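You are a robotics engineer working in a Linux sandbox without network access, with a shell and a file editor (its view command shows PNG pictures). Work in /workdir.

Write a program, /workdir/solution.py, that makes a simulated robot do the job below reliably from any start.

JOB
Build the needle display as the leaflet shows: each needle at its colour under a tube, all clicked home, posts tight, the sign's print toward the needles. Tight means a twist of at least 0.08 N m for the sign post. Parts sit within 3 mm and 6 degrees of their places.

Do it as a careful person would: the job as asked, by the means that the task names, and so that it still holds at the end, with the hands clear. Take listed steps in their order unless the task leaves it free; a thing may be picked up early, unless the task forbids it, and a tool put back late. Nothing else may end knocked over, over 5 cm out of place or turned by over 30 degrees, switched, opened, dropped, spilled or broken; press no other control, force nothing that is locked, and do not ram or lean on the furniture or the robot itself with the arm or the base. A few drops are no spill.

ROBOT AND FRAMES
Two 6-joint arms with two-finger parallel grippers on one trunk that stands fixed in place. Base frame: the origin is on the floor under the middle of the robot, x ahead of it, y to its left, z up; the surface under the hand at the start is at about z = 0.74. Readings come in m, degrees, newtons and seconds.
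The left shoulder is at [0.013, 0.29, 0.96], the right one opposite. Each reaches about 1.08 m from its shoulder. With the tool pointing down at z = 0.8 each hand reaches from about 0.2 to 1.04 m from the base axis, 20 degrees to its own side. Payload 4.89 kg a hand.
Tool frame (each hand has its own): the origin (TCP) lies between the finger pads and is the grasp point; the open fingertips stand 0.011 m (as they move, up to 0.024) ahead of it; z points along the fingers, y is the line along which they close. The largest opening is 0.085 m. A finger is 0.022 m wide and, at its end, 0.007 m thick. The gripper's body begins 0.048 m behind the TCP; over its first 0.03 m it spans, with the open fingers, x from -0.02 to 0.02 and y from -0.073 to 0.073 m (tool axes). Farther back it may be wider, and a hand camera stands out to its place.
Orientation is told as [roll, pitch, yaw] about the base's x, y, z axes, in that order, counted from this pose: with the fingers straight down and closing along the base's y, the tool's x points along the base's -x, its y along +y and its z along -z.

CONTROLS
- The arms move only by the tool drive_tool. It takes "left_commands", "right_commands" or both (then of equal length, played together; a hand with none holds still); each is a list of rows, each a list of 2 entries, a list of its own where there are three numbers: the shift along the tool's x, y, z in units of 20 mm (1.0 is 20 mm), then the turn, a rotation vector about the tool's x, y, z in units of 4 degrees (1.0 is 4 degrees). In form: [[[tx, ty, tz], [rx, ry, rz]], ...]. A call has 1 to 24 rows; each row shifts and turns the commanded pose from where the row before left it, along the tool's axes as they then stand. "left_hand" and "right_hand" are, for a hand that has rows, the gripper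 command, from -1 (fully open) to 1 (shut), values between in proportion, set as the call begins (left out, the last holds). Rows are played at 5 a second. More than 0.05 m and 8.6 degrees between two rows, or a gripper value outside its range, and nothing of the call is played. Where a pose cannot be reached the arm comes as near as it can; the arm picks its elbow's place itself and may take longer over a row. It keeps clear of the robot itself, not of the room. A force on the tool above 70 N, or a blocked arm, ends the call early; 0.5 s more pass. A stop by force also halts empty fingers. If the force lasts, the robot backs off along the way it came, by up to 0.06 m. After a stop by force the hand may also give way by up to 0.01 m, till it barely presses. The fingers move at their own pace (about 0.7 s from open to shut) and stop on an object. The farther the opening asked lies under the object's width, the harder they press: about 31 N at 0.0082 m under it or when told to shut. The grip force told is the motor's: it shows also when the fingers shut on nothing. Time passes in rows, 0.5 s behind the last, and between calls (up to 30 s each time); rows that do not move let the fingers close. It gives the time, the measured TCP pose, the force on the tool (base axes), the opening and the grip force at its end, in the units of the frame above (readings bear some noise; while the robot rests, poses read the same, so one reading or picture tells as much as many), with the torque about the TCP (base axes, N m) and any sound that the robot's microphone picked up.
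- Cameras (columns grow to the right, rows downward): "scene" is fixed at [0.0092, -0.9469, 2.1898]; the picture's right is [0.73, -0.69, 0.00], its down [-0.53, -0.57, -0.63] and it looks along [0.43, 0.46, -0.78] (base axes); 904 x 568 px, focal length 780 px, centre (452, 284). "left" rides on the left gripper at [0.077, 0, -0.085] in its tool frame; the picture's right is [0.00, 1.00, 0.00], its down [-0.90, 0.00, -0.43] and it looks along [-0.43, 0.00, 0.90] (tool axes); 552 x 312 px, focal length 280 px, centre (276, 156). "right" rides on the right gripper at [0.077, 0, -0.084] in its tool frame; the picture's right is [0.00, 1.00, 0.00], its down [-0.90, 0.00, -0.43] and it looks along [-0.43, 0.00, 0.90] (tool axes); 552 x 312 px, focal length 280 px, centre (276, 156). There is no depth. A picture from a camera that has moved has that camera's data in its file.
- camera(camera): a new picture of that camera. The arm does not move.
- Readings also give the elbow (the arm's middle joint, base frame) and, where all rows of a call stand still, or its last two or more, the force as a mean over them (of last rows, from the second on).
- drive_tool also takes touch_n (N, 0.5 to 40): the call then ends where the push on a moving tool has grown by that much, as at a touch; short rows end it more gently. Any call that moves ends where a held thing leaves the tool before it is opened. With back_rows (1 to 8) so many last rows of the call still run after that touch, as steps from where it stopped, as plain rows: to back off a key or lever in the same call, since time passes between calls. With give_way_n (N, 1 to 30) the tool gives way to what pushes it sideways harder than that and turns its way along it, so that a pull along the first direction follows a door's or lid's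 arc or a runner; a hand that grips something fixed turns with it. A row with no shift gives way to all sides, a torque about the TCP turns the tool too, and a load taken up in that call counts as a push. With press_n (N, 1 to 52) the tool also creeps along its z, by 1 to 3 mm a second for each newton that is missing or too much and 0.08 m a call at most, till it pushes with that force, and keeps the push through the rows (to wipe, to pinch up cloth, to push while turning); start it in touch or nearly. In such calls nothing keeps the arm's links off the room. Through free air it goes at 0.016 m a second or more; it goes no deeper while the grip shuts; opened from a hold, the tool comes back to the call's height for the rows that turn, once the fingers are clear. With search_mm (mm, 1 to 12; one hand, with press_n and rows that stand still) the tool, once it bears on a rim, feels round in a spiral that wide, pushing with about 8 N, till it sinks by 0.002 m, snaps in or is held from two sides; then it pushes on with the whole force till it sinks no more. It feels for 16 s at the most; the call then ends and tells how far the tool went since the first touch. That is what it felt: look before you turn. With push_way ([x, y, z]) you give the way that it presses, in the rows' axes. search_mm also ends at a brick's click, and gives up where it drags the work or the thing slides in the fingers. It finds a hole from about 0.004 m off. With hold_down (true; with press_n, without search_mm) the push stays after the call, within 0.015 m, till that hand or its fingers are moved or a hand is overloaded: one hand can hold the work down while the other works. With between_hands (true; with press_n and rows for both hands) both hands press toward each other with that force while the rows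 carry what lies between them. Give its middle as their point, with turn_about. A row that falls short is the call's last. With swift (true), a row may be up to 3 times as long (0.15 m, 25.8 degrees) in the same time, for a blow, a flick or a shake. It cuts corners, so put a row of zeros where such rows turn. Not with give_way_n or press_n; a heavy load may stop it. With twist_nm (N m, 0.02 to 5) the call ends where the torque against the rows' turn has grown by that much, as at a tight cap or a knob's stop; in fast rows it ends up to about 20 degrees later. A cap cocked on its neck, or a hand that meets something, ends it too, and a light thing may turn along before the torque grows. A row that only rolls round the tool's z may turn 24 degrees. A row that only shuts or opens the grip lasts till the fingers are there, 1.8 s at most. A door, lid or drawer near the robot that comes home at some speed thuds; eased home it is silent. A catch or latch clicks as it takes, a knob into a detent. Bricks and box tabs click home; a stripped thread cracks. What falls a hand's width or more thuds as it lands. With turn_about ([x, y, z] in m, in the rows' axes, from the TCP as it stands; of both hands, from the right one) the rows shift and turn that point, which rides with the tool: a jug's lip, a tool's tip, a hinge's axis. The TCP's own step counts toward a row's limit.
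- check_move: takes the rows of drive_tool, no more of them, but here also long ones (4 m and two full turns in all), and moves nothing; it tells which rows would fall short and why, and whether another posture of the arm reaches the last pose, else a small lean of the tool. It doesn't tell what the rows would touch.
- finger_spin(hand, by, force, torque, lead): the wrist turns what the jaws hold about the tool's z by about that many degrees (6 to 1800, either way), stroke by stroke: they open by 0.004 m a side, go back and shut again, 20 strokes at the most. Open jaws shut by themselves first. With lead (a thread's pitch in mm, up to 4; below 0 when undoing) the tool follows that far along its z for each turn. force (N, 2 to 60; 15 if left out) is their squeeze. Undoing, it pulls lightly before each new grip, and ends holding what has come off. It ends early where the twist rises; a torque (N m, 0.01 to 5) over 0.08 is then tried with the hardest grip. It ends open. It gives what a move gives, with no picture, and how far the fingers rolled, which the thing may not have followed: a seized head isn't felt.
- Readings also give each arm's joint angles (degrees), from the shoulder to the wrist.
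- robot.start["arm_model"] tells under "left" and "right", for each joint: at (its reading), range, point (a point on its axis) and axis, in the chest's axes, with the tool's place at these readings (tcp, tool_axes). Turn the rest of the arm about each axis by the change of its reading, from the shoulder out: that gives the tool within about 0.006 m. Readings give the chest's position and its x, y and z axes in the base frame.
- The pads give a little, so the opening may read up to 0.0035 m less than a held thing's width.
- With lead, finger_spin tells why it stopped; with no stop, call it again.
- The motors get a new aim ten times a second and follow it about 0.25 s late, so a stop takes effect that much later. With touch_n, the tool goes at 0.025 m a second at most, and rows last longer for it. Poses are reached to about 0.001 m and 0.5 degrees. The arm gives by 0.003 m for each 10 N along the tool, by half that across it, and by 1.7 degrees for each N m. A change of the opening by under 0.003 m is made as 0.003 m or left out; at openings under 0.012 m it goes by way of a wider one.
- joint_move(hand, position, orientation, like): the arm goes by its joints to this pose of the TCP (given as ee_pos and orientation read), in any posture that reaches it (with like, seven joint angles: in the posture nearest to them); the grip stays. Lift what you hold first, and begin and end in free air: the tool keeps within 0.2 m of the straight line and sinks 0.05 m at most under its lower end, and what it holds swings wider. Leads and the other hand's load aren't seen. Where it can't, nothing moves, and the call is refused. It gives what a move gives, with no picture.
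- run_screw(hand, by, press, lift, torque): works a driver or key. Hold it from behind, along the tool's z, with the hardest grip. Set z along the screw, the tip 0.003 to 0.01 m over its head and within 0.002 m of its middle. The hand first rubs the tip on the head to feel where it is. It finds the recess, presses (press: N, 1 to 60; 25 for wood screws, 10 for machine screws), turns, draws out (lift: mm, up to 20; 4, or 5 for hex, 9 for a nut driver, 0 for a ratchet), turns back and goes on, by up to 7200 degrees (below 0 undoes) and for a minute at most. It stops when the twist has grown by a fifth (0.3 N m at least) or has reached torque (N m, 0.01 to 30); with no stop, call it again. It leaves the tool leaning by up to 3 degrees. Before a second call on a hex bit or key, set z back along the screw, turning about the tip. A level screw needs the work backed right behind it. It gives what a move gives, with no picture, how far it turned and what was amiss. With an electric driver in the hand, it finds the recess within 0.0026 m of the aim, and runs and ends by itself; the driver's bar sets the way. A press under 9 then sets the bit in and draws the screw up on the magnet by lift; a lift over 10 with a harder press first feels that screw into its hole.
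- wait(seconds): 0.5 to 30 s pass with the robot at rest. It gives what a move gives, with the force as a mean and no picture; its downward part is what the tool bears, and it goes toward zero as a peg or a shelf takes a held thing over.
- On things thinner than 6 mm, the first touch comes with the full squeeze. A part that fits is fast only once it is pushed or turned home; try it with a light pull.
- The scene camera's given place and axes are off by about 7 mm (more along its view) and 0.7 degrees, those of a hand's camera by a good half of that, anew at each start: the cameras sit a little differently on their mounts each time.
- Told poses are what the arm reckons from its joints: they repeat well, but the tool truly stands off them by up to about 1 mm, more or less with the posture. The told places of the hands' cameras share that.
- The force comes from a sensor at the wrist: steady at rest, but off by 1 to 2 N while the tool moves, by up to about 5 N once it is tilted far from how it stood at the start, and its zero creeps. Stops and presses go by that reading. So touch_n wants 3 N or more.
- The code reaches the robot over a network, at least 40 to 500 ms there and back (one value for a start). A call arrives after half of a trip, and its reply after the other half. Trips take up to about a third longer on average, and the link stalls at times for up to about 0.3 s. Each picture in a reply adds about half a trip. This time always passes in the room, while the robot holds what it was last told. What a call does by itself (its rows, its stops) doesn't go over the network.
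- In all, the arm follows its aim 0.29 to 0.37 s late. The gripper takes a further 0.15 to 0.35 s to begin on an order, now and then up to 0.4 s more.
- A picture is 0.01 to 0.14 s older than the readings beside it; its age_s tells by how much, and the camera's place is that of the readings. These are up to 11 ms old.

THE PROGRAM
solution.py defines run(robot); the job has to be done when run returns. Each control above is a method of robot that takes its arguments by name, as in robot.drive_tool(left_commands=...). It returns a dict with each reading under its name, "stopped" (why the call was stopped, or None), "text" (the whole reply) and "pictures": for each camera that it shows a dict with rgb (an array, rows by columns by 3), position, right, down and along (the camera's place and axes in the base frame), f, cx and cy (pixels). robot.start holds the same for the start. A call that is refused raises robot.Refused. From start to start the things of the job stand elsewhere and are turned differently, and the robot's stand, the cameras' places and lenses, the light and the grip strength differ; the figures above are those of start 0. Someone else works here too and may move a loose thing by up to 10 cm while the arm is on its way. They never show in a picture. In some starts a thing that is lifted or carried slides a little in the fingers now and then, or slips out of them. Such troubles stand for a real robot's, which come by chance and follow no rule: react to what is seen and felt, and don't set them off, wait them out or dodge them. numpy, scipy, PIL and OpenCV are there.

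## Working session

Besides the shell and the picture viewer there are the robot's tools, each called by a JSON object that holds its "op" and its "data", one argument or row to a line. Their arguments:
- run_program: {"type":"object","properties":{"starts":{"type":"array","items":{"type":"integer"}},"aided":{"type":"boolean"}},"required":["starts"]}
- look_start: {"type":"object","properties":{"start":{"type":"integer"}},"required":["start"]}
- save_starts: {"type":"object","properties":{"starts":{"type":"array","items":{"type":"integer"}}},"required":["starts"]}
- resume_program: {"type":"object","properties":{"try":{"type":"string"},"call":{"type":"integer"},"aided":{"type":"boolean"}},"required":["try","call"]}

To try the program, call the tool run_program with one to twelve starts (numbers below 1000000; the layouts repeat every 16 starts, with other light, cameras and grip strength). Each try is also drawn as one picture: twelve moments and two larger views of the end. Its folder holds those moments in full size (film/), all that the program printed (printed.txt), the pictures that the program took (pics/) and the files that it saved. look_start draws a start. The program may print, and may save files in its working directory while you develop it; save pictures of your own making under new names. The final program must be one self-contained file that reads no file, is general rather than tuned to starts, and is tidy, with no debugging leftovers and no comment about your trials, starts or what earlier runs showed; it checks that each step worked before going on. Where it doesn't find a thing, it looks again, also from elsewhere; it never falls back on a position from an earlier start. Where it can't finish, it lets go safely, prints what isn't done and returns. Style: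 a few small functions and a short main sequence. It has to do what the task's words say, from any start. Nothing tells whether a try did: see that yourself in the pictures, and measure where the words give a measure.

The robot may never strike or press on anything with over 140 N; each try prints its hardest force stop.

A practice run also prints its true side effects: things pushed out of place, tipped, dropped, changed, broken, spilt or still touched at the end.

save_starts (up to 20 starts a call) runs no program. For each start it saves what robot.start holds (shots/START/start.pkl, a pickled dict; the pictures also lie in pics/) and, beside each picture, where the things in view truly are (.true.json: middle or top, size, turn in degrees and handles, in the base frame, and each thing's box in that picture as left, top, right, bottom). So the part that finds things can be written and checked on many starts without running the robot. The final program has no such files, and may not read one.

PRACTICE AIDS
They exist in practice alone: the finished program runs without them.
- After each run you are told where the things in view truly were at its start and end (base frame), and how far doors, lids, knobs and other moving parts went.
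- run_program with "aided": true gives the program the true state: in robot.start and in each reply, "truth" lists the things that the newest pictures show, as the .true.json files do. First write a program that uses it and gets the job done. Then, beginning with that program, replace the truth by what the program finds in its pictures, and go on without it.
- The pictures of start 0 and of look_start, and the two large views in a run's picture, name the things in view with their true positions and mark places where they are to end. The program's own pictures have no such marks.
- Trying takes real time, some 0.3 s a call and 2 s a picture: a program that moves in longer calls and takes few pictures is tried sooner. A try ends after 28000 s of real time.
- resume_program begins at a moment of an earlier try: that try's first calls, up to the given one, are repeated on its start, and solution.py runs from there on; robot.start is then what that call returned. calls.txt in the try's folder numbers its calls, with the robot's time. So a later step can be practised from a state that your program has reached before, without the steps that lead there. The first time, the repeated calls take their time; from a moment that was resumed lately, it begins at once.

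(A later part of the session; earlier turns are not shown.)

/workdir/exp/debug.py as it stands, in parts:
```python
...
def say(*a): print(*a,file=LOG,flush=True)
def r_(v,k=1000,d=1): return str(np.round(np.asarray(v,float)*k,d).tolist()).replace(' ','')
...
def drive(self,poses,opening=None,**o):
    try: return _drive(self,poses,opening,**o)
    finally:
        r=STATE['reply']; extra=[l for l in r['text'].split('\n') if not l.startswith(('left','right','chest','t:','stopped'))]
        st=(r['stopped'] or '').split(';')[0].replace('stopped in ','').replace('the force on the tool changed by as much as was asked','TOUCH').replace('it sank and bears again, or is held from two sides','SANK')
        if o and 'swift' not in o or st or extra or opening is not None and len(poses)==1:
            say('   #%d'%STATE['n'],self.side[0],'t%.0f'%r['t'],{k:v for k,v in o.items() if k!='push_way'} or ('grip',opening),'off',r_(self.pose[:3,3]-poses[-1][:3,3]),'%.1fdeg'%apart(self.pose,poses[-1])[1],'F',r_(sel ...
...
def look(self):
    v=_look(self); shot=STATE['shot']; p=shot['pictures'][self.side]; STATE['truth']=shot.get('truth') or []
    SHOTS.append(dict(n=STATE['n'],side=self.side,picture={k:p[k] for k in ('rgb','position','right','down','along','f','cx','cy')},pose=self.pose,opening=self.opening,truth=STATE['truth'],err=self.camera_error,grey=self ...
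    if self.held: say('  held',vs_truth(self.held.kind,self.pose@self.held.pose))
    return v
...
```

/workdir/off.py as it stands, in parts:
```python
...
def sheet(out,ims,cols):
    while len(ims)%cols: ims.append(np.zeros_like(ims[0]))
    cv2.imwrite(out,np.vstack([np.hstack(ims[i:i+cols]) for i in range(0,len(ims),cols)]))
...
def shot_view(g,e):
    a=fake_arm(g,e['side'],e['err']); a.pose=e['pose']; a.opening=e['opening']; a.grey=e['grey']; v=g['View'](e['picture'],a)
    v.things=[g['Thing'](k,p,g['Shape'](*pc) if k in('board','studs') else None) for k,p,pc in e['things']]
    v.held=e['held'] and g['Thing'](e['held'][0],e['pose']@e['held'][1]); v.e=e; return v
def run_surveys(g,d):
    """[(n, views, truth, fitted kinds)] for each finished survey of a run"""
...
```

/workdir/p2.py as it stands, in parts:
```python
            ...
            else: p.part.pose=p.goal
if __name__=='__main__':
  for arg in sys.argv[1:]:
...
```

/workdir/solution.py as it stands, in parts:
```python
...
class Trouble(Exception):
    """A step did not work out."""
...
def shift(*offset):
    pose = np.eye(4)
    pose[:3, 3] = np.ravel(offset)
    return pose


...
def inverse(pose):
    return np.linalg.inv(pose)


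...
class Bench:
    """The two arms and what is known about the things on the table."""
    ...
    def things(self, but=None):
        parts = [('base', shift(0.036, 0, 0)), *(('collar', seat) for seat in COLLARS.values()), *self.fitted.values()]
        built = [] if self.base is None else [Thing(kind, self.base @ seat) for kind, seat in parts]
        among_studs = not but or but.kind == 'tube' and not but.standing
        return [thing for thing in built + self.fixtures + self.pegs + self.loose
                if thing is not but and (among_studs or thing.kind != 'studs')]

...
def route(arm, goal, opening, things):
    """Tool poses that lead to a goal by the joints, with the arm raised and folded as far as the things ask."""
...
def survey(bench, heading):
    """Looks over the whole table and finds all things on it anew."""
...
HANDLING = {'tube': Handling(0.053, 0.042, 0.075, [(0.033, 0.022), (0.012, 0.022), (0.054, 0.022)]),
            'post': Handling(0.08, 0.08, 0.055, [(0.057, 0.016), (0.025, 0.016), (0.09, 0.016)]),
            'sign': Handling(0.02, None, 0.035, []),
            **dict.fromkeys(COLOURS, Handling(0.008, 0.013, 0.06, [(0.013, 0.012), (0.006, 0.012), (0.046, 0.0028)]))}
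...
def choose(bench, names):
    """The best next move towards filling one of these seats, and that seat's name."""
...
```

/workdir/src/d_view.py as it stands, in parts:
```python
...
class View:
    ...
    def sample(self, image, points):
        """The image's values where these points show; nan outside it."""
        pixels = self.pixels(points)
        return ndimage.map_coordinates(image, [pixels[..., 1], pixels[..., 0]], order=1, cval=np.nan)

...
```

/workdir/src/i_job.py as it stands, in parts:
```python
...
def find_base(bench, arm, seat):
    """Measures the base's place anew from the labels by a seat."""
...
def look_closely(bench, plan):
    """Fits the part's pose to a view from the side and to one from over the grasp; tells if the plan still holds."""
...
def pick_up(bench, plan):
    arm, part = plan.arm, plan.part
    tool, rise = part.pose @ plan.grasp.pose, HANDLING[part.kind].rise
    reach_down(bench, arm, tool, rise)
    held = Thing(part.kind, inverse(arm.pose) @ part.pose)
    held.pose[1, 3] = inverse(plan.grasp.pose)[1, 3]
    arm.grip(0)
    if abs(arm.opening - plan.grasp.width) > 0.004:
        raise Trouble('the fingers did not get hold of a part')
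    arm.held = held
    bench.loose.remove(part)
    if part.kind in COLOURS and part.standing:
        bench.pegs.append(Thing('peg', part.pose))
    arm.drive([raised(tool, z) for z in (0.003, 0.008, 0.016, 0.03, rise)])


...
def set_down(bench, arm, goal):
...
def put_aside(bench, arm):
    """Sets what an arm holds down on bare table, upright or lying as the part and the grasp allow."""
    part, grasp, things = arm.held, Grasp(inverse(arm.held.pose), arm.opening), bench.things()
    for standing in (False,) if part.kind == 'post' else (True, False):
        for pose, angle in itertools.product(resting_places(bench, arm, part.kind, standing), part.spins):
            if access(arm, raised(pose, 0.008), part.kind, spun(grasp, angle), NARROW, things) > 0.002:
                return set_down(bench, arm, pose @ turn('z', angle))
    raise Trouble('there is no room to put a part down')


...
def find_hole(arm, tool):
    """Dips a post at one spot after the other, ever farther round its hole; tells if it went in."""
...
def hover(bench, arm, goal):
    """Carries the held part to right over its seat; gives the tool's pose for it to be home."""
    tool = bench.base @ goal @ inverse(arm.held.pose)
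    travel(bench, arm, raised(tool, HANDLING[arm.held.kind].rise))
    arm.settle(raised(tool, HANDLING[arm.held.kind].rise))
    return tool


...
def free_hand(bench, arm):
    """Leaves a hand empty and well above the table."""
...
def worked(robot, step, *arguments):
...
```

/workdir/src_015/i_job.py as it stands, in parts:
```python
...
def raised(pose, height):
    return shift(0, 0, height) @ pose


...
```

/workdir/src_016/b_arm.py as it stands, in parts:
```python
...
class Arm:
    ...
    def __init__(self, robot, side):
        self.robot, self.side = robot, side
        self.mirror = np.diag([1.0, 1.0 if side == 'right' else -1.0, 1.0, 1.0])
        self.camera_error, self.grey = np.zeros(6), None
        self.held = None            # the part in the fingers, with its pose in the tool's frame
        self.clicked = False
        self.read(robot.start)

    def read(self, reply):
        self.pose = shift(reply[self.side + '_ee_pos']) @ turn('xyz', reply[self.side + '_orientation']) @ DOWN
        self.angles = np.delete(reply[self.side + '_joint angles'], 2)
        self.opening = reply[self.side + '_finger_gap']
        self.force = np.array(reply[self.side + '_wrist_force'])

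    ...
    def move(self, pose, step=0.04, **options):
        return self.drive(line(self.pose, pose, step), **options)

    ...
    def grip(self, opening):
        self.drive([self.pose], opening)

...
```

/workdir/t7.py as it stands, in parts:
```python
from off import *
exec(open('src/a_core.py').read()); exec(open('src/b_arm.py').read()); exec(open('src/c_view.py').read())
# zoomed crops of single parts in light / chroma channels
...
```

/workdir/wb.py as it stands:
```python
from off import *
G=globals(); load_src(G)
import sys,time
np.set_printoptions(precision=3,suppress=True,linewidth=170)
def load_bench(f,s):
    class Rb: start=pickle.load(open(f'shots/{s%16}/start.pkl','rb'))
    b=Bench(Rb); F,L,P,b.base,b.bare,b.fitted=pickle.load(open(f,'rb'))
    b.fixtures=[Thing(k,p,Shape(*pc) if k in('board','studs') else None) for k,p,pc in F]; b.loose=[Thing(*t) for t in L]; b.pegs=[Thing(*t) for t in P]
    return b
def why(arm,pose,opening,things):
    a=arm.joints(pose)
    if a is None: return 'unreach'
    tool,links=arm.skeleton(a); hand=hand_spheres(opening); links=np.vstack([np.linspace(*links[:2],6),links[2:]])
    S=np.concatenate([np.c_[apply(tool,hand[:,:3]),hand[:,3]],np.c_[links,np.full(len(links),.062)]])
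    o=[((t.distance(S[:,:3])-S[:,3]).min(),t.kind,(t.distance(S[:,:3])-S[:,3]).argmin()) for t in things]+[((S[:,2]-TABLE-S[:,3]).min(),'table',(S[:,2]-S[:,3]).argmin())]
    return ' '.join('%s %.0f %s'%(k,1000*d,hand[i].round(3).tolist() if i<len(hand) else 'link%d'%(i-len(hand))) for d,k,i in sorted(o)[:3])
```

View /workdir/view/w.png

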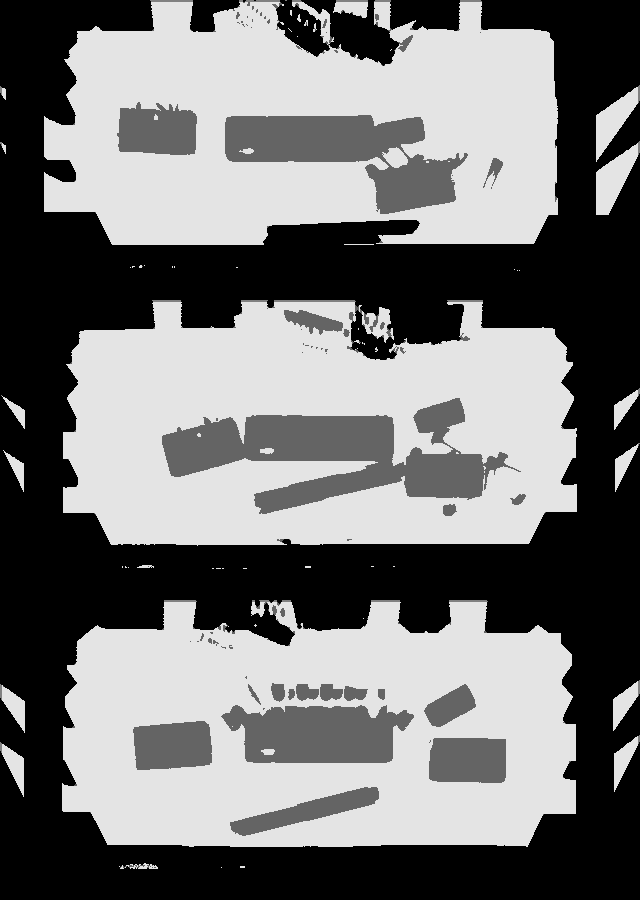

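```bash
cd /workdir && for f in runs/01[456]_*/log.txt; do grep -n "slipped" $f | head -1 | while IFS=: read n rest; do echo "== $f"; sed -n "$((n-4)),$((n+1))p" $f | cut -c1-230; done; done; grep -c slipped runs/01[456]_*/log.txt | grep -v ":0"
```

```text
== runs/015_start34/log.txt
  close 0.27 moved [0.1,0.9,0.0] 0.0deg err [0.2,0.9,0.0] tilt 0/0
   #113 l t239 {'touch_n': 4} off [0.4,0.5,0.3] 0.4deg F [-0.2,1.2,-1.3] T [-0.14,-0.09,-0.02] gap 21.2 
   #114 l t241 ('grip', 0) off [-0.4,-1.1,0.0] 0.5deg F [-0.4,0.8,-0.9] T [-0.14,-0.1,-0.03] gap 12.3 
   #116 l t244 ('grip', None) off [22.3,181.0,-17.1] 17.4deg F [0.0,1.1,-1.4] T [-0.17,-0.06,-0.03] gap 0.0 row 6: the held thing left the tool
  !! #116 travel it slipped out of the fingers
  !! #116 look_at it slipped out of the fingers
== runs/015_start37/log.txt
  close 0.31 moved [-0.8,-0.6,0.0] 0.0deg err [-0.3,-0.4,0.0] tilt 0/0
   #108 l t245 {'touch_n': 4} off [-0.1,0.1,-0.4] 0.4deg F [-0.2,0.5,0.6] T [-0.06,-0.01,0.01] gap 21.2 
   #109 l t246 ('grip', 0) off [0.0,0.0,-0.1] 0.0deg F [-0.3,0.4,0.8] T [-0.04,-0.02,0.01] gap 12.4 
   #111 l t251 ('grip', None) off [2.6,3.0,1.4] 0.2deg F [-0.1,-0.1,0.8] T [0.02,0.01,0.01] gap 0.0 row 11: the held thing left the tool heard: thud
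  !! #111 travel it slipped out of the fingers
  !! #111 look_at it slipped out of the fingers
== runs/015_start41/log.txt
  close 0.30 moved [-0.3,-1.0,0.0] 0.0deg err [-0.4,-0.8,0.0] tilt 0/0
   #120 l t267 {'touch_n': 4} off [-0.5,-0.1,1.2] 0.2deg F [0.4,0.9,-0.3] T [-0.11,0.06,-0.03] gap 21.1 
   #121 l t269 ('grip', 0) off [-0.1,0.0,-0.1] 0.0deg F [0.3,1.3,-0.4] T [-0.17,0.04,-0.04] gap 12.3 
   #122 l t271 ('grip', None) off [0.4,0.2,-0.3] 0.2deg F [0.7,1.0,-0.5] T [-0.13,0.08,-0.04] gap 0.0 row 5: the held thing left the tool
  !! #122 pick_up it slipped out of the fingers
  !! #122 bring it slipped out of the fingers
== runs/015_start45/log.txt
  close 0.31 moved [-0.5,2.0,0.0] 0.0deg err [-0.5,1.1,0.0] tilt 0/0
   #194 l t441 {'touch_n': 4} off [-0.3,1.2,0.1] 0.4deg F [-0.1,-0.7,0.5] T [0.11,0.05,0.05] gap 21.6 
   #195 l t443 ('grip', 0) off [0.0,-0.3,0.1] 0.1deg F [-0.2,-1.1,0.4] T [0.07,-0.04,0.04] gap 12.8 
   #197 l t447 ('grip', None) off [18.2,46.9,-4.6] 0.9deg F [0.3,0.0,-0.6] T [0.0,0.05,0.0] gap 0.0 row 9: the held thing left the tool
  !! #197 travel it slipped out of the fingers
  !! #197 look_at it slipped out of the fingers
== runs/016_start33/log.txt
  close 0.45 moved [0.7,-0.3,0.0] 0.0deg err [-0,-1,0] tilt 0/0 
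   #83 l t215 {'touch_n': 4} off [0.1,0.1,-0.6] 0.2deg F [-0.5,1.6,-0.4] T [-0.24,-0.07,-0.05] gap 21.6 
   #84 l t217 ('grip', 0) off [0.0,0.0,0.0] 0.0deg F [-0.6,1.1,-0.4] T [-0.18,-0.08,-0.04] gap 12.5 
   #86 l t225 ('grip', None) off [1.5,3.0,5.0] 0.8deg F [-0.5,0.1,0.0] T [-0.01,-0.08,0.0] gap 0.0 row 20: the held thing left the tool
  !! #86 travel a part slipped out of the fingers
  !! #86 insert a part slipped out of the fingers
== runs/016_start36/log.txt
  close 0.57 moved [-0.2,-0.2,0.0] 0.0deg err [-0,-1,0] tilt 0/0 
   #139 l t367 {'touch_n': 4} off [0.1,-0.0,-1.1] 0.3deg F [0.5,0.4,0.7] T [-0.04,0.1,-0.04] gap 21.6 
   #140 l t369 ('grip', 0) off [0.0,0.1,0.0] 0.4deg F [0.1,0.8,0.7] T [-0.09,0.04,-0.04] gap 12.4 
   #142 l t374 ('grip', None) off [12.4,82.3,-5.7] 4.2deg F [0.6,0.0,0.3] T [0.0,0.12,-0.02] gap 0.0 row 7: the held thing left the tool
  !! #142 travel a part slipped out of the fingers
  !! #142 insert a part slipped out of the fingers
runs/015_start34/log.txt:5
runs/015_start37/log.txt:5
runs/015_start41/log.txt:2
runs/015_start45/log.txt:8
runs/016_start33/log.txt:3
runs/016_start36/log.txt:6
```

```bash
cd /workdir && python3 - <<'EOF'
def sub(f,a,b):
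    s=open(f).read(); assert s.count(a)==1,(f,a,s.count(a)); open(f,'w').write(s.replace(a,b))
sub('src/i_job.py',"    raise Trouble('there is no room to put a part down')\n","    set_down(bench, arm, arm.source)\n")
sub('src/i_job.py',"    arm.held = held\n","    arm.held, arm.source = held, part.pose\n")
sub('src/b_arm.py',"""with its pose in the tool's frame
""","""with its pose in the tool's frame
        self.source = None          # the pose in which that part was found
""")
EOF
cat > exp/e9.py <<'EOF'

def _run(robot):
    bench=Bench(robot); survey(bench,0)
    rng=np.random.default_rng(int(abs(robot.start['left_ee_pos'][0])*1e5))
    def take(name):
        for _ in range(3):
            plan,name=choose(bench,[name]); find_base(bench,plan.arm,plan.goal)
            if look_closely(bench,plan): break
        pick_up(bench,plan); return plan
    def drop(plan):
        arm=plan.arm; tool=raised(bench.base@plan.goal@inverse(arm.held.pose),HANDLING[arm.held.kind].rise)
        way=route(arm,tool,arm.opening,bench.things()); arm.drive(way[:max(1,int(len(way)*rng.uniform(.3,1)))])
        arm.held=None; arm.grip(.05); free_hand(bench,arm)
    def first():
        plan=take('left post'); a=rng.uniform(0,6.3); e=rng.uniform(1.5,3.2)*np.array([np.cos(a),np.sin(a),0])/1000; say('  injected',r_(e))
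        tool=hover(bench,plan.arm,plan.goal); find_hole(plan.arm,shift(e)@tool); plan.arm.move(raised(tool,.055),.005); put_aside(bench,plan.arm); bench.loose.pop()
    for step in (first,lambda:drop(take('right post')),lambda:drop(take('sign'))):
        if not worked(robot,step):
            for arm in bench.arms: worked(robot,free_hand,bench,arm)
    survey(bench,0); bench.arms[0].look()
EOF
./build.sh "exp/debug.py exp/e9.py" && tail -5 solution.py | head -3 && cat build.sh
```

```text
1474 solution.py
        tool=hover(bench,plan.arm,plan.goal); find_hole(plan.arm,shift(e)@tool); plan.arm.move(raised(tool,.055),.005); put_aside(bench,plan.arm); bench.loose.pop()
    for step in (first,lambda:drop(take('right post')),lambda:drop(take('sign'))):
        if not worked(robot,step):
#!/bin/bash
# usage: ./build.sh [experiment.py]
cd /workdir; cat src/*.py $1 > solution.py; python3 -c "import ast;ast.parse(open('solution.py').read())" && wc -l solution.py
```

{"op": "run_program", "data": {
  "starts": [34,35,38,46,47,48],
  "aided": true
}}

```text
start 34: the program ran to its end; ended at 378 s after 162 calls; force stops 0; side effects: none; picture: runs/017_start34/film.png
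truly, at the start (base frame, m): header sign middle [0.708, 0.022, 0.757], turned -78.0 degrees; white sample needle middle [0.903, 0.401, 0.779], turned -70.0 degrees; pink sample needle middle [0.859, 0.36, 0.779], turned -70.0 degrees; yellow sample needle middle [0.919, 0.358, 0.779], turned -70.0 degrees; green sample needle middle [0.827, 0.445, 0.779], turned -70.0 degrees; blue sample needle middle [0.874, 0.318, 0.779], turned -70.0 degrees; purple sample needle middle [0.843, 0.402, 0.779], turned -70.0 degrees; orange sample needle middle [0.888, 0.443, 0.779], turned -70.0 degrees; cover tube middle [0.724, -0.164, 0.752], turned 103.0 degrees; cover tube middle [0.721, -0.2, 0.752], turned -61.0 degrees; cover tube middle [0.782, -0.288, 0.789], turned -90.0 degrees; cover tube middle [0.708, -0.319, 0.752], turned -34.0 degrees; cover tube middle [0.836, -0.16, 0.762], turned -14.0 degrees; cover tube middle [0.904, -0.242, 0.761], turned 158.0 degrees; cover tube middle [0.887, -0.289, 0.752], turned 0.0 degrees; sign post middle [0.95, -0.22, 0.805], turned -90.0 degrees
truly, at the end (base frame, m): header sign middle [0.993, 0.04, 0.75], turned -86.0 degrees; cover tube middle [0.724, -0.164, 0.752], turned 103.0 degrees; cover tube middle [0.721, -0.2, 0.752], turned 119.0 degrees; cover tube middle [0.782, -0.288, 0.789], turned -90.0 degrees; cover tube middle [0.708, -0.319, 0.752], turned -34.0 degrees; cover tube middle [0.836, -0.16, 0.762], turned -6.0 degrees; cover tube middle [0.904, -0.242, 0.761], turned 155.0 degrees; cover tube middle [0.887, -0.289, 0.752], turned 0.0 degrees; sign post middle [1.019, -0.169, 0.748], turned 153.0 degrees; sign post middle [0.73, -0.442, 0.748], turned -91.0 degrees; display plinth middle [0.898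, 0.05, 0.76], turned -90.0 degrees; leaflet middle [1.137, -0.062, 0.873], turned -80.0 degrees; tube board middle [0.81, -0.265, 0.749], turned -90.0 degrees; post board middle [0.95, -0.25, 0.747], turned -90.0 degrees; needle board middle [0.877, 0.391, 0.749], turned -70.0 degrees
cpu 111

start 35: the program ran to its end; ended at 371 s after 165 calls; force stops 0; side effects: none; picture: runs/017_start35/film.png
truly, at the start (base frame, m): header sign middle [0.707, -0.057, 0.757], turned -110.0 degrees; white sample needle middle [0.86, 0.27, 0.779], turned -89.0 degrees; pink sample needle middle [0.805, 0.247, 0.779], turned -89.0 degrees; yellow sample needle middle [0.861, 0.225, 0.779], turned -89.0 degrees; green sample needle middle [0.803, 0.337, 0.779], turned -89.0 degrees; blue sample needle middle [0.806, 0.202, 0.779], turned -89.0 degrees; purple sample needle middle [0.804, 0.292, 0.779], turned -89.0 degrees; orange sample needle middle [0.859, 0.315, 0.779], turned -89.0 degrees; cover tube middle [0.63, -0.262, 0.752], turned 112.0 degrees; cover tube middle [0.643, -0.327, 0.752], turned 147.0 degrees; cover tube middle [0.658, -0.391, 0.761], turned 109.0 degrees; cover tube middle [0.717, -0.545, 0.752], turned -136.0 degrees; cover tube middle [0.733, -0.33, 0.764], turned -18.0 degrees; cover tube middle [0.829, -0.406, 0.752], turned 137.0 degrees; cover tube middle [0.763, -0.479, 0.752], turned -86.0 degrees; sign post middle [1.041, -0.214, 0.805], turned -107.0 degrees
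truly, at the end (base frame, m): header sign middle [0.751, -0.045, 0.75], turned -90.0 degrees; white sample needle middle [0.86, 0.27, 0.779], turned -89.0 degrees; pink sample needle middle [0.805, 0.247, 0.779], turned -89.0 degrees; yellow sample needle middle [0.861, 0.225, 0.779], turned -89.0 degrees; green sample needle middle [0.803, 0.337, 0.779], turned -89.0 degrees; blue sample needle middle [0.806, 0.202, 0.779], turned -89.0 degrees; purple sample needle middle [0.804, 0.292, 0.779], turned -89.0 degrees; orange sample needle middle [0.859, 0.315, 0.779], turned -89.0 degrees; cover tube middle [0.63, -0.262, 0.752], turned 112.0 degrees; cover tube middle [0.643, -0.327, 0.752], turned 147.0 degrees; cover tube middle [0.658, -0.391, 0.761], turned 109.0 degrees; cover tube middle [0.717, -0.545, 0.752], turned -136.0 degrees; cover tube middle [0.733, -0.33, 0.764], turned -18.0 degrees; cover tube middle [0.829, -0.406, 0.752], turned 137.0 degrees; cover tube middle [0.763, -0.479, 0.752], turned -86.0 degrees; sign post middle [1.041, -0.214, 0.805], turned -107.0 degrees
Setback: a part slipped out of the fingers.
Setback: no part for the right post is to be seen, or to be got at.
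cpu 100

start 38: the program ran to its end; ended at 405 s after 179 calls; force stops 0; side effects: none; picture: runs/017_start38/film.png
truly, at the start (base frame, m): header sign middle [0.669, 0.02, 0.757], turned 90.0 degrees; white sample needle middle [0.836, 0.267, 0.779], turned -104.0 degrees; pink sample needle middle [0.776, 0.259, 0.779], turned -104.0 degrees; yellow sample needle middle [0.825, 0.224, 0.779], turned -104.0 degrees; green sample needle middle [0.798, 0.347, 0.779], turned -104.0 degrees; blue sample needle middle [0.765, 0.216, 0.779], turned -104.0 degrees; purple sample needle middle [0.787, 0.303, 0.779], turned -104.0 degrees; orange sample needle middle [0.847, 0.311, 0.779], turned -104.0 degrees; cover tube middle [0.792, -0.27, 0.752], turned -135.0 degrees; cover tube middle [0.694, -0.363, 0.752], turned -169.0 degrees; cover tube middle [0.666, -0.421, 0.752], turned 144.0 degrees; cover tube middle [0.745, -0.536, 0.752], turned -126.0 degrees; cover tube middle [0.881, -0.354, 0.752], turned 170.0 degrees; cover tube middle [0.81, -0.401, 0.789], turned -95.0 degrees; cover tube middle [0.857, -0.472, 0.752], turned -19.0 degrees; sign post middle [0.931, -0.296, 0.805], turned -94.0 degrees
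truly, at the end (base frame, m): header sign middle [0.723, -0.002, 0.768], turned 7.0 degrees; white sample needle middle [0.836, 0.267, 0.779], turned -104.0 degrees; pink sample needle middle [0.776, 0.259, 0.779], turned -104.0 degrees; yellow sample needle middle [0.825, 0.224, 0.779], turned -104.0 degrees; blue sample needle middle [0.765, 0.216, 0.779], turned -104.0 degrees; purple sample needle middle [0.787, 0.303, 0.779], turned -104.0 degrees; cover tube middle [0.792, -0.27, 0.752], turned -135.0 degrees; cover tube middle [0.694, -0.363, 0.752], turned -169.0 degrees; cover tube middle [0.666, -0.421, 0.752], turned 144.0 degrees; cover tube middle [0.745, -0.536, 0.752], turned -126.0 degrees; cover tube middle [0.881, -0.354, 0.752], turned 170.0 degrees; cover tube middle [0.81, -0.401, 0.789], turned -95.0 degrees; cover tube middle [0.857, -0.472, 0.752], turned -19.0 degrees; sign post middle [0.673, -0.282, 0.748], turned -29.0 degrees; sign post middle [0.864, -0.141, 0.772], turned -167.0 degrees; display plinth middle [0.849, -0.05, 0.76], turned -90.0 degrees
cpu 115

start 46: the program ran to its end; ended at 367 s after 159 calls; force stops 0; side effects: none; picture: runs/017_start46/film.png
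truly, at the start (base frame, m): header sign middle [0.697, 0.004, 0.757], turned -113.0 degrees; white sample needle middle [0.773, 0.337, 0.779], turned -74.0 degrees; pink sample needle middle [0.725, 0.3, 0.779], turned -74.0 degrees; yellow sample needle middle [0.785, 0.293, 0.779], turned -74.0 degrees; green sample needle middle [0.701, 0.387, 0.779], turned -74.0 degrees; blue sample needle middle [0.737, 0.257, 0.779], turned -74.0 degrees; purple sample needle middle [0.713, 0.343, 0.779], turned -74.0 degrees; orange sample needle middle [0.761, 0.38, 0.779], turned -74.0 degrees; cover tube middle [0.709, -0.206, 0.752], turned 117.0 degrees; cover tube middle [0.689, -0.287, 0.752], turned -93.0 degrees; cover tube middle [0.732, -0.337, 0.789], turned -90.0 degrees; cover tube middle [0.694, -0.374, 0.752], turned 93.0 degrees; cover tube middle [0.776, -0.237, 0.764], turned 165.0 degrees; cover tube middle [0.836, -0.288, 0.752], turned 88.0 degrees; cover tube middle [0.854, -0.385, 0.752], turned 169.0 degrees; sign post middle [0.994, -0.254, 0.805], turned -58.0 degrees
truly, at the end (base frame, m): header sign middle [0.88, -0.004, 0.781], turned -82.0 degrees; white sample needle middle [0.773, 0.337, 0.779], turned -74.0 degrees; pink sample needle middle [0.725, 0.3, 0.779], turned -74.0 degrees; yellow sample needle middle [0.785, 0.293, 0.779], turned -74.0 degrees; green sample needle middle [0.701, 0.387, 0.779], turned -74.0 degrees; blue sample needle middle [0.737, 0.257, 0.779], turned -74.0 degrees; purple sample needle middle [0.713, 0.343, 0.779], turned -74.0 degrees; orange sample needle middle [0.761, 0.38, 0.779], turned -74.0 degrees; cover tube middle [0.709, -0.206, 0.752], turned 117.0 degrees; cover tube middle [0.689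, -0.287, 0.752], turned -93.0 degrees; cover tube middle [0.732, -0.337, 0.789], turned -90.0 degrees; cover tube middle [0.694, -0.374, 0.752], turned 93.0 degrees; cover tube middle [0.776, -0.237, 0.764], turned 165.0 degrees; cover tube middle [0.854, -0.385, 0.752], turned 169.0 degrees; sign post middle [0.982, -0.236, 0.806], turned -59.0 degrees; sign post middle [0.986, -0.25, 0.813], turned -60.0 degrees
cpu 109

start 47: the program ran to its end; ended at 382 s after 185 calls; force stops 0; side effects: none; picture: runs/017_start47/film.png
truly, at the start (base frame, m): header sign middle [0.673, -0.02, 0.757], turned 104.0 degrees; white sample needle middle [0.815, 0.282, 0.779], turned -91.0 degrees; pink sample needle middle [0.759, 0.261, 0.779], turned -91.0 degrees; yellow sample needle middle [0.814, 0.237, 0.779], turned -91.0 degrees; green sample needle middle [0.76, 0.351, 0.779], turned -91.0 degrees; blue sample needle middle [0.758, 0.216, 0.779], turned -91.0 degrees; purple sample needle middle [0.759, 0.306, 0.779], turned -91.0 degrees; orange sample needle middle [0.816, 0.327, 0.779], turned -91.0 degrees; cover tube middle [0.765, -0.196, 0.752], turned 55.0 degrees; cover tube middle [0.621, -0.366, 0.752], turned -115.0 degrees; cover tube middle [0.652, -0.422, 0.752], turned -87.0 degrees; cover tube middle [0.704, -0.487, 0.752], turned 15.0 degrees; cover tube middle [0.788, -0.32, 0.789], turned -90.0 degrees; cover tube middle [0.788, -0.365, 0.789], turned -90.0 degrees; cover tube middle [0.79, -0.439, 0.764], turned 54.0 degrees; sign post middle [0.992, -0.254, 0.805], turned -104.0 degrees
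truly, at the end (base frame, m): header sign middle [0.759, -0.023, 0.776], turned 175.0 degrees; white sample needle middle [0.815, 0.282, 0.779], turned -91.0 degrees; yellow sample needle middle [0.814, 0.237, 0.779], turned -91.0 degrees; green sample needle middle [0.76, 0.351, 0.779], turned -91.0 degrees; blue sample needle middle [0.758, 0.216, 0.779], turned -91.0 degrees; purple sample needle middle [0.759, 0.306, 0.779], turned -91.0 degrees; cover tube middle [0.765, -0.195, 0.752], turned 54.0 degrees; cover tube middle [0.621, -0.366, 0.752], turned -115.0 degrees; cover tube middle [0.652, -0.422, 0.752], turned -87.0 degrees; cover tube middle [0.704, -0.487, 0.752], turned 15.0 degrees; cover tube middle [0.788, -0.32, 0.789], turned -90.0 degrees; cover tube middle [0.788, -0.365, 0.789], turned -90.0 degrees; cover tube middle [0.79, -0.439, 0.764], turned 54.0 degrees; sign post middle [0.96, -0.235, 0.8], turned -115.0 degrees; sign post middle [0.978, -0.312, 0.805], turned -103.0 degrees; display plinth middle [0.849, -0.05, 0.76], turned -90.0 degrees
cpu 106

start 48: the program ran to its end; ended at 409 s after 181 calls; force stops 0; side effects: none; picture: runs/017_start48/film.png
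truly, at the start (base frame, m): header sign middle [0.705, -0.053, 0.757], turned -76.0 degrees; white sample needle middle [0.84, 0.243, 0.779], turned -83.0 degrees; pink sample needle middle [0.787, 0.214, 0.779], turned -83.0 degrees; yellow sample needle middle [0.845, 0.198, 0.779], turned -83.0 degrees; green sample needle middle [0.776, 0.304, 0.779], turned -83.0 degrees; blue sample needle middle [0.792, 0.17, 0.779], turned -83.0 degrees; purple sample needle middle [0.781, 0.259, 0.779], turned -83.0 degrees; orange sample needle middle [0.835, 0.288, 0.779], turned -83.0 degrees; cover tube middle [0.677, -0.341, 0.752], turned -166.0 degrees; cover tube middle [0.634, -0.391, 0.752], turned -15.0 degrees; cover tube middle [0.689, -0.477, 0.752], turned 179.0 degrees; cover tube middle [0.663, -0.512, 0.752], turned 179.0 degrees; cover tube middle [0.782, -0.288, 0.752], turned 46.0 degrees; cover tube middle [0.799, -0.387, 0.764], turned 99.0 degrees; cover tube middle [0.796, -0.495, 0.764], turned -120.0 degrees; sign post middle [0.954, -0.354, 0.805], turned -69.0 degrees
truly, at the end (base frame, m): header sign middle [0.872, -0.097, 0.781], turned -89.0 degrees; white sample needle middle [0.84, 0.243, 0.779], turned -83.0 degrees; pink sample needle middle [0.787, 0.214, 0.779], turned -83.0 degrees; yellow sample needle middle [0.845, 0.198, 0.779], turned -83.0 degrees; green sample needle middle [0.776, 0.304, 0.779], turned -83.0 degrees; blue sample needle middle [0.792, 0.17, 0.779], turned -83.0 degrees; purple sample needle middle [0.781, 0.259, 0.779], turned -83.0 degrees; orange sample needle middle [0.835, 0.288, 0.779], turned -83.0 degrees; cover tube middle [0.677, -0.341, 0.752], turned -166.0 degrees; cover tube middle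 [0.634, -0.391, 0.752], turned -15.0 degrees; cover tube middle [0.689, -0.477, 0.752], turned 179.0 degrees; cover tube middle [0.663, -0.512, 0.752], turned 179.0 degrees; cover tube middle [0.782, -0.288, 0.752], turned 46.0 degrees; cover tube middle [0.799, -0.387, 0.764], turned 99.0 degrees; cover tube middle [0.796, -0.495, 0.764], turned -120.0 degrees; sign post middle [0.671, -0.22, 0.748], turned 30.0 degrees
cpu 109
```

```bash
cd /workdir && for s in 34 35 38 46 47 48; do echo == $s; grep -v "('grip'\|base moved" runs/017_start$s/log.txt | sed 's/ T \[[^]]*\]//; s/{.touch_n.: /t/; s/ t[0-9]* / /' | cut -c1-170; done
```

```text
== 34
#53 survey si67 tu65 tu64 tu63 tu63 tu62 tu59 tu56 po49 po48 or71 pu51 bl46 gr54 ye64 pi51 wh63 [861.7,50.1]
#53 choose left_post right insert from [948.0,-279.0,802.0] stand lean 45 w 16 merit 7.0
  close 0.51 moved [0.4,-0.1,0.0] 0.0deg (no truth) 
   #64 r t4} off [0.1,-0.2,0.7] 0.3deg F [1.4,0.6,-2.0] gap 24.8 
  injected [-1.6,-1.2,0.0]
   #77 r t4} off [0.1,0.1,6.4] 0.1deg F [0.4,0.1,-4.9] gap 16.0 row 3: TOUCH
  home [0.1,0.1,0.4]
   #82 r t3} off [0.1,0.5,11.7] 0.3deg F [-0.7,-0.7,4.0] gap 16.0 row 13: TOUCH
#84 choose right_post right insert from [949.0,-220.0,802.0] stand lean 15 w 16 merit 7.5
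  close 0.48 moved [-0.3,0.5,0.0] 0.0deg err [-1,1,-0] tilt 0/0 
   #93 r t4} off [0.2,0.2,-0.2] 0.0deg F [0.5,0.0,-1.3] gap 25.2 
#99 choose sign left insert from [708.0,22.0,757.0] stand lean 35 w 20 merit 6.5
  close 0.71 moved [1.1,-0.8,0.0] 0.1deg err [1,-1,0] tilt 0/0 
   #113 l t4} off [0.1,0.6,0.2] 0.2deg F [0.2,-0.3,-0.2] gap 28.3 
#161 survey si76_[994,40,750] tu65 tu65 tu64 tu64 tu62 tu61 tu58 po28_[930,-61,782] po26_[922,-40,792] or71 pu51 bl43 gr54 ye65 pi49 wh62 [860.5,50.3]
== 35
#53 survey si64 tu72 tu69 tu60 tu59 tu57 tu54 tu53 po34 or65 pu51 bl41 gr50 ye71 pi52 wh63 [813.4,-50.2]
#53 choose left_post right insert from [1025.0,-271.0,802.0] stand lean 25 w 16 merit 7.3
  close 0.42 moved [-0.5,-0.1,0.0] 0.0deg (no truth) 
   #64 r t4} off [-0.4,-0.3,-0.3] 0.1deg F [-0.3,0.5,1.8] gap 24.8 
  injected [-1.0,2.2,0.0]
   #76 r t4} off [0.1,0.9,11.3] 0.2deg F [-1.4,1.0,1.6] gap 15.7 row 3: TOUCH
   #82 r t4} off [-0.0,0.4,11.2] 0.4deg F [-2.0,1.0,2.4] gap 15.7 row 3: TOUCH
   #88 r t4} off [-0.4,0.5,11.5] 0.4deg F [-1.5,0.2,2.7] gap 15.7 row 3: TOUCH
   #91 r t4} off [0.2,-0.0,11.4] 0.2deg F [-1.7,0.9,2.4] gap 15.7 row 4: TOUCH
   #94 r t4} off [0.7,0.4,11.3] 0.2deg F [-1.6,0.8,2.7] gap 15.7 row 3: TOUCH
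   #100 r t4} off [0.3,-0.9,6.4] 0.2deg F [-1.9,0.6,2.5] gap 15.7 row 3: TOUCH
  home [1.8,-1.8,0.4]
  !! #102 travel a part slipped out of the fingers
  !! #102 put_aside a part slipped out of the fingers
  !! #106 choose no part for the right post is to be seen, or to be got at
#110 choose sign right insert from [707.0,-59.0,757.0] stand lean 25 w 20 merit 6.9
  close 0.74 moved [1.0,2.2,0.0] 0.3deg err [1,0,0] tilt 0/0 
   #118 r t4} off [0.5,0.3,-0.4] 0.2deg F [-2.1,1.1,2.0] gap 28.8 
#164 survey si73_[752,-45,750] tu71 tu69 tu59 tu58 tu55 tu54 tu52 po30_[788,-31,757] po29_[777,30,760] or67 pu49 bl41 gr50 ye72 pi55 wh62 [813.4,-50.1]
== 38
#54 survey si79 tu65 tu65 tu63 tu62 tu58 tu55 tu53 po52 po43 or67 pu48 bl39 gr60 ye59 pi56 wh57 [812.8,-49.3]
#54 choose left_post right insert from [930.0,-295.0,802.0] stand lean 25 w 16 merit 7.3
  close 0.41 moved [0.2,-0.0,0.0] 0.0deg err [-0,1,-0] tilt 0/0 
   #65 r t4} off [-0.5,0.1,-0.7] 0.4deg F [-0.2,0.1,0.0] gap 24.7 
  injected [2.4,-0.4,0.0]
   #74 r t4} off [0.5,0.2,10.7] 0.0deg F [-0.5,0.7,1.0] gap 16.1 row 3: TOUCH
   #79 r t4} off [-0.0,-0.1,10.0] 0.1deg F [-0.3,-0.1,0.5] gap 16.1 row 3: TOUCH
   #84 r t4} off [0.3,0.2,11.0] 0.1deg F [-0.2,0.5,1.0] gap 16.1 row 3: TOUCH
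   #88 r t4} off [0.1,-0.1,10.8] 0.1deg F [-0.9,0.4,0.6] gap 16.1 row 3: TOUCH
   #94 r t4} off [-0.0,-0.8,5.9] 0.1deg F [-1.4,-2.2,1.6] gap 16.1 row 3: TOUCH
  home [-1.6,-1.0,-0.1]
   #98 r t3} off [0.1,-0.5,12.8] 0.3deg F [0.4,0.2,-0.8] gap 16.1 row 13: TOUCH
#100 choose right_post right insert from [926.0,-355.0,802.0] stand lean 15 w 16 merit 7.6
  close 0.42 moved [0.2,0.2,0.0] 0.0deg (no truth) 
   #110 r t4} off [-0.3,0.4,-0.6] 0.4deg F [-0.3,-0.4,0.6] gap 24.7 
#116 choose sign left insert from [669.0,20.0,757.0] stand lean 25 w 20 merit 6.8
  close 0.88 moved [0.4,-0.3,0.0] 0.0deg err [0,0,0] tilt 0/0 
   #130 l t4} off [-0.0,-0.4,0.3] 0.6deg F [1.0,0.0,1.0] gap 29.1 
#178 survey tu65 tu65 tu63 tu62 tu57 tu53 or69 pu44 bl40 gr52 ye59 pi50 wh63_[861,-114,771] [813.1,-49.1]
== 46
#53 survey si66 tu65 tu63 tu63 tu62 tu61 tu59 tu51 po46 po37 or53 pu43 bl36 gr44 ye52 pi45 wh49 [814.2,0.9]
#53 choose left_post right insert from [994.0,-253.0,802.0] stand lean 25 w 16 merit 7.2
  close 0.44 moved [0.9,-0.0,0.0] 0.0deg err [1,1,-0] tilt 0/0 
   #64 r t4} off [0.0,-0.1,0.3] 0.3deg F [0.0,0.0,0.3] gap 24.8 
  injected [-0.4,-1.9,0.0]
   #70 r t4} off [0.1,0.0,10.9] 0.0deg F [0.2,-0.3,1.5] gap 16.1 row 3: TOUCH
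   #76 r t4} off [0.6,0.8,6.0] 0.2deg F [0.5,0.0,0.8] gap 16.1 row 3: TOUCH
  home [0.0,1.3,0.0]
   #80 r t3} off [0.0,-0.1,8.0] 0.4deg F [0.1,-0.2,1.3] gap 16.1 row 13: TOUCH
#82 choose right_post right insert from [1024.0,-303.0,802.0] stand lean 25 w 16 merit 7.4
  close 0.48 moved [2.4,-1.0,0.0] 0.0deg (no truth) 
   #90 r t4} off [-0.1,-0.3,0.4] 0.2deg F [0.0,-0.4,0.1] gap 25.5 
#96 choose sign left insert from [697.0,4.0,757.0] stand lean 25 w 20 merit 6.9
  close 0.78 moved [0.7,0.2,0.0] 0.0deg err [0,-0,0] tilt 0/0 
   #110 l t4} off [-0.2,-0.2,-0.0] 0.2deg F [-2.0,-1.7,0.7] gap 29.0 
#158 survey tu67 tu64 tu64 tu62 tu59 tu51 po26_[982,132,748] or60 pu44 bl36 gr43 ye54 pi42 wh49 [813.6,0.8]
== 47
#54 survey si67 tu61 tu61 tu60 tu58 tu56 tu52 tu48 po46 po39 or57 pu42 bl34 gr46 ye48 pi51 wh48 [811.7,-50.0]
#54 choose left_post right insert from [978.0,-312.0,802.0] stand lean 25 w 16 merit 7.3
  close 0.52 moved [-0.8,0.2,0.0] 0.0deg (no truth) 
   #68 r t4} off [0.2,0.3,0.0] 0.2deg F [-1.6,-0.6,1.3] gap 25.1 
  injected [-0.0,1.8,0.0]
   #80 r t4} off [0.1,-0.4,10.6] 0.2deg F [-1.2,0.1,3.0] gap 15.5 row 3: TOUCH
   #84 r t4} off [0.3,-0.1,10.6] 0.2deg F [-1.7,-0.1,2.6] gap 15.5 row 3: TOUCH
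   #90 r t4} off [-0.2,0.4,10.7] 0.4deg F [-2.0,0.1,2.4] gap 15.5 row 3: TOUCH
   #93 r t4} off [0.2,-0.2,10.7] 0.2deg F [-1.6,0.3,2.9] gap 15.5 row 3: TOUCH
   #99 r t4} off [0.7,0.1,10.4] 0.4deg F [-1.5,0.2,3.0] gap 15.5 row 4: TOUCH
   #105 r t4} off [-0.2,-1.9,5.7] 0.3deg F [-3.9,-4.4,-2.9] gap 15.5 row 4: TOUCH
  home [1.3,-2.8,-0.3]
   #109 r t3} off [0.4,-0.4,7.6] 0.4deg F [-1.0,-1.0,2.2] gap 15.5 row 13: TOUCH
#111 choose right_post right insert from [991.0,-254.0,802.0] stand lean 15 w 16 merit 7.5
  close 0.45 moved [0.1,0.0,0.0] 0.0deg err [-1,0,-0] tilt 0/0 
   #122 r t4} off [0.3,0.4,0.1] 0.4deg F [-1.3,-0.3,0.9] gap 25.1 
#128 choose sign right insert from [673.0,-19.0,757.0] stand lean 10 w 20 merit 6.9
  close 0.76 moved [-0.3,-0.8,0.0] 0.1deg err [-1,0,-0] tilt 0/0 
   #138 r t4} off [0.1,-0.3,0.9] 0.4deg F [-0.8,-0.2,-0.1] gap 29.1 
#184 survey tu62 tu61 tu57 tu52 tu49 po47 or57 pu41 bl33 gr44 ye49 pi46 wh48 [811.9,-50.0]
== 48
#53 survey si61 tu62 tu60 tu55 tu55 tu54 tu54 tu54 po42 po38 or56 pu46 bl33 gr43 ye57 pi45 wh52 [813.1,-101.9]
#53 choose left_post right insert from [954.0,-357.0,802.0] stand lean 25 w 16 merit 7.3
  close 0.44 moved [-0.1,0.0,0.0] 0.0deg err [0,-2,-0] tilt 0/0 
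   #67 r t4} off [-0.5,-0.4,-0.1] 0.2deg F [-0.5,0.2,0.4] gap 25.2 
  injected [1.8,0.6,0.0]
   #75 r t4} off [-0.8,-0.0,9.8] 0.3deg F [-1.5,-0.3,0.1] gap 15.5 row 3: TOUCH
   #81 r t4} off [-0.4,0.0,10.1] 0.3deg F [-1.1,-0.1,1.1] gap 15.5 row 4: TOUCH
   #85 r t4} off [-0.2,0.0,10.4] 0.5deg F [-1.0,0.4,0.8] gap 15.5 row 3: TOUCH
   #91 r t4} off [0.2,-0.3,11.0] 0.3deg F [-1.1,0.2,1.6] gap 15.5 row 3: TOUCH
   #97 r t4} off [-0.2,0.8,6.2] 0.5deg F [-0.8,0.4,1.4] gap 15.5 row 3: TOUCH
  home [-1.7,0.5,0.2]
   #104 r t3} off [0.3,0.7,13.3] 0.2deg F [-1.6,1.0,0.7] gap 15.5 row 13: TOUCH
#106 choose right_post right insert from [976.0,-412.0,802.0] stand lean 15 w 16 merit 7.5
  close 0.45 moved [-0.2,-0.4,0.0] 0.0deg (no truth) 
   #117 r t4} off [-0.0,-0.3,0.3] 0.2deg F [-0.1,0.1,0.1] gap 25.2 
#123 choose sign right insert from [705.0,-53.0,757.0] stand lean 10 w 20 merit 7.0
  close 0.71 moved [0.4,-1.1,0.0] 0.1deg err [1,-1,0] tilt 0/0 
   #134 r t4} off [-0.3,0.6,0.9] 0.1deg F [-0.6,0.3,0.6] gap 28.4 
#180 survey si58_[895,-98,750] tu61 tu61 tu56 tu55 tu55 tu55 tu53 or56 pu44 bl29 gr45 ye57 pi48 wh54 [813.1,-101.9]
```

```bash
cd /workdir && ls runs/017_start34 runs/017_start34/film; python3 -c "
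import cv2,glob
im=cv2.imread('runs/017_start34/film.png'); print(im.shape)
for f in sorted(glob.glob('runs/017_start34/film/*'))[-3:]: print(f,cv2.imread(f).shape if f.endswith('png') else '')
"
```

```text
runs/017_start34:
calls.txt
film
film.png
log.txt
pics
printed.txt
shots.pkl
solution.py

runs/017_start34/film:
00_0s.png
01_19s.png
02_42s.png
03_62s.png
04_81s.png
05_101s.png
06_154s.png
07_182s.png
08_223s.png
09_268s.png
10_320s.png
11_378s.png
(1000, 1280, 3)
runs/017_start34/film/09_268s.png (400, 640, 3)
runs/017_start34/film/10_320s.png (400, 640, 3)
runs/017_start34/film/11_378s.png (400, 640, 3)
```

```bash
cd /workdir && cat > /tmp/v.py <<'EOF'
import cv2,numpy as np
ims=[]
for s in (34,35,38,46,47,48):
    im=cv2.imread(f'runs/017_start{s}/film.png')[600:,640:]; ims.append(im)
cv2.imwrite('view/w.png',np.vstack([np.hstack(ims[i:i+2]) for i in (0,2,4)]))
EOF
python3 /tmp/v.py
```

```text
(no output)
```

View /workdir/view/w.png

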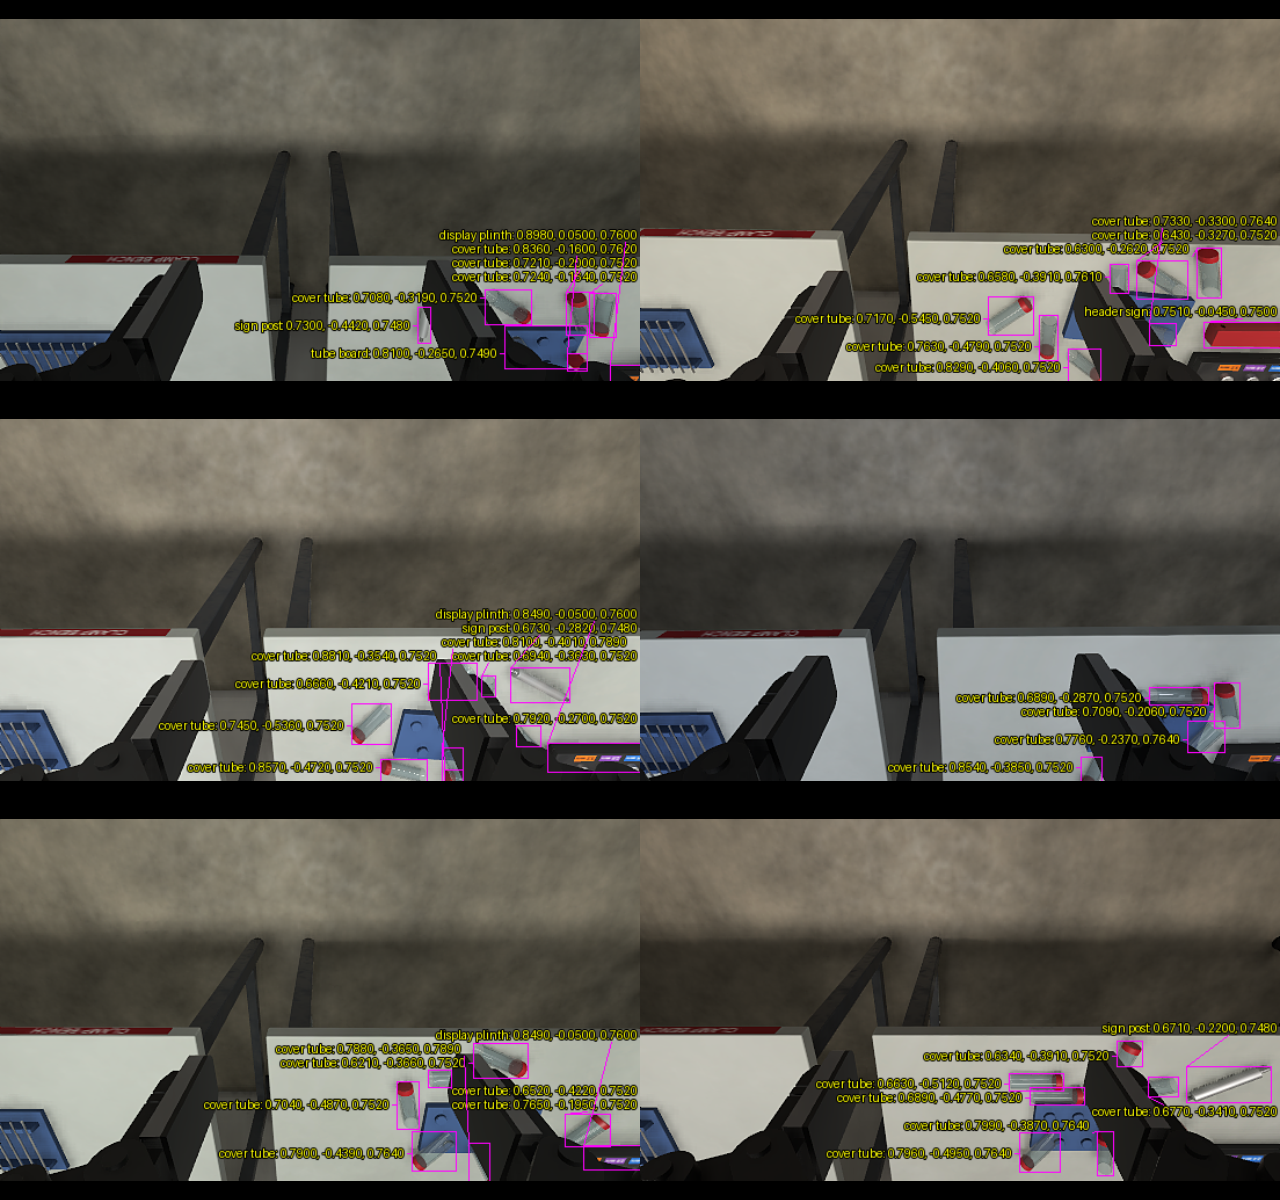

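```bash
cd /workdir && cat > ortho.py <<'EOF'
from wb import *
def ortho(V,z=.752,x=(.58,1.12),y=(-.55,.25),px=.001):
    P=np.stack([*np.mgrid[x[1]:x[0]:-px,y[1]:y[0]:-px]],-1); P=np.concatenate([P,np.full(P.shape[:2]+(1,),z)],-1)
    out=np.zeros(P.shape); bestd=np.full(P.shape[:2],9.)
    for v in V:
        d=np.linalg.norm((P-v.eye)[...,:2],axis=-1); ok=np.isfinite(v.sample(v.tint[...,0],P))&(d<bestd)
        out[ok]=np.stack([v.sample(v.rgb[...,k],P[ok]) for k in range(3)],-1); bestd[ok]=d[ok]
    return np.uint8(np.nan_to_num(out*170).clip(0,255))[...,::-1].copy()
if __name__=='__main__':
    ims=[]
    for a in sys.argv[1:]:
        d,k=a.split(':'); n,E,T,after=run_surveys(G,'runs/'+d)[int(k)]; im=ortho([shot_view(G,e) for e in E]); cv2.putText(im,a,(5,15),0,.5,(0,0,255)); ims.append(im)
    sheet('view/w.png',ims,2)
EOF
OMP_NUM_THREADS=1 python3 ortho.py 017_start{34,35,38,46,47,48}:1
```

```text
(no output)
```

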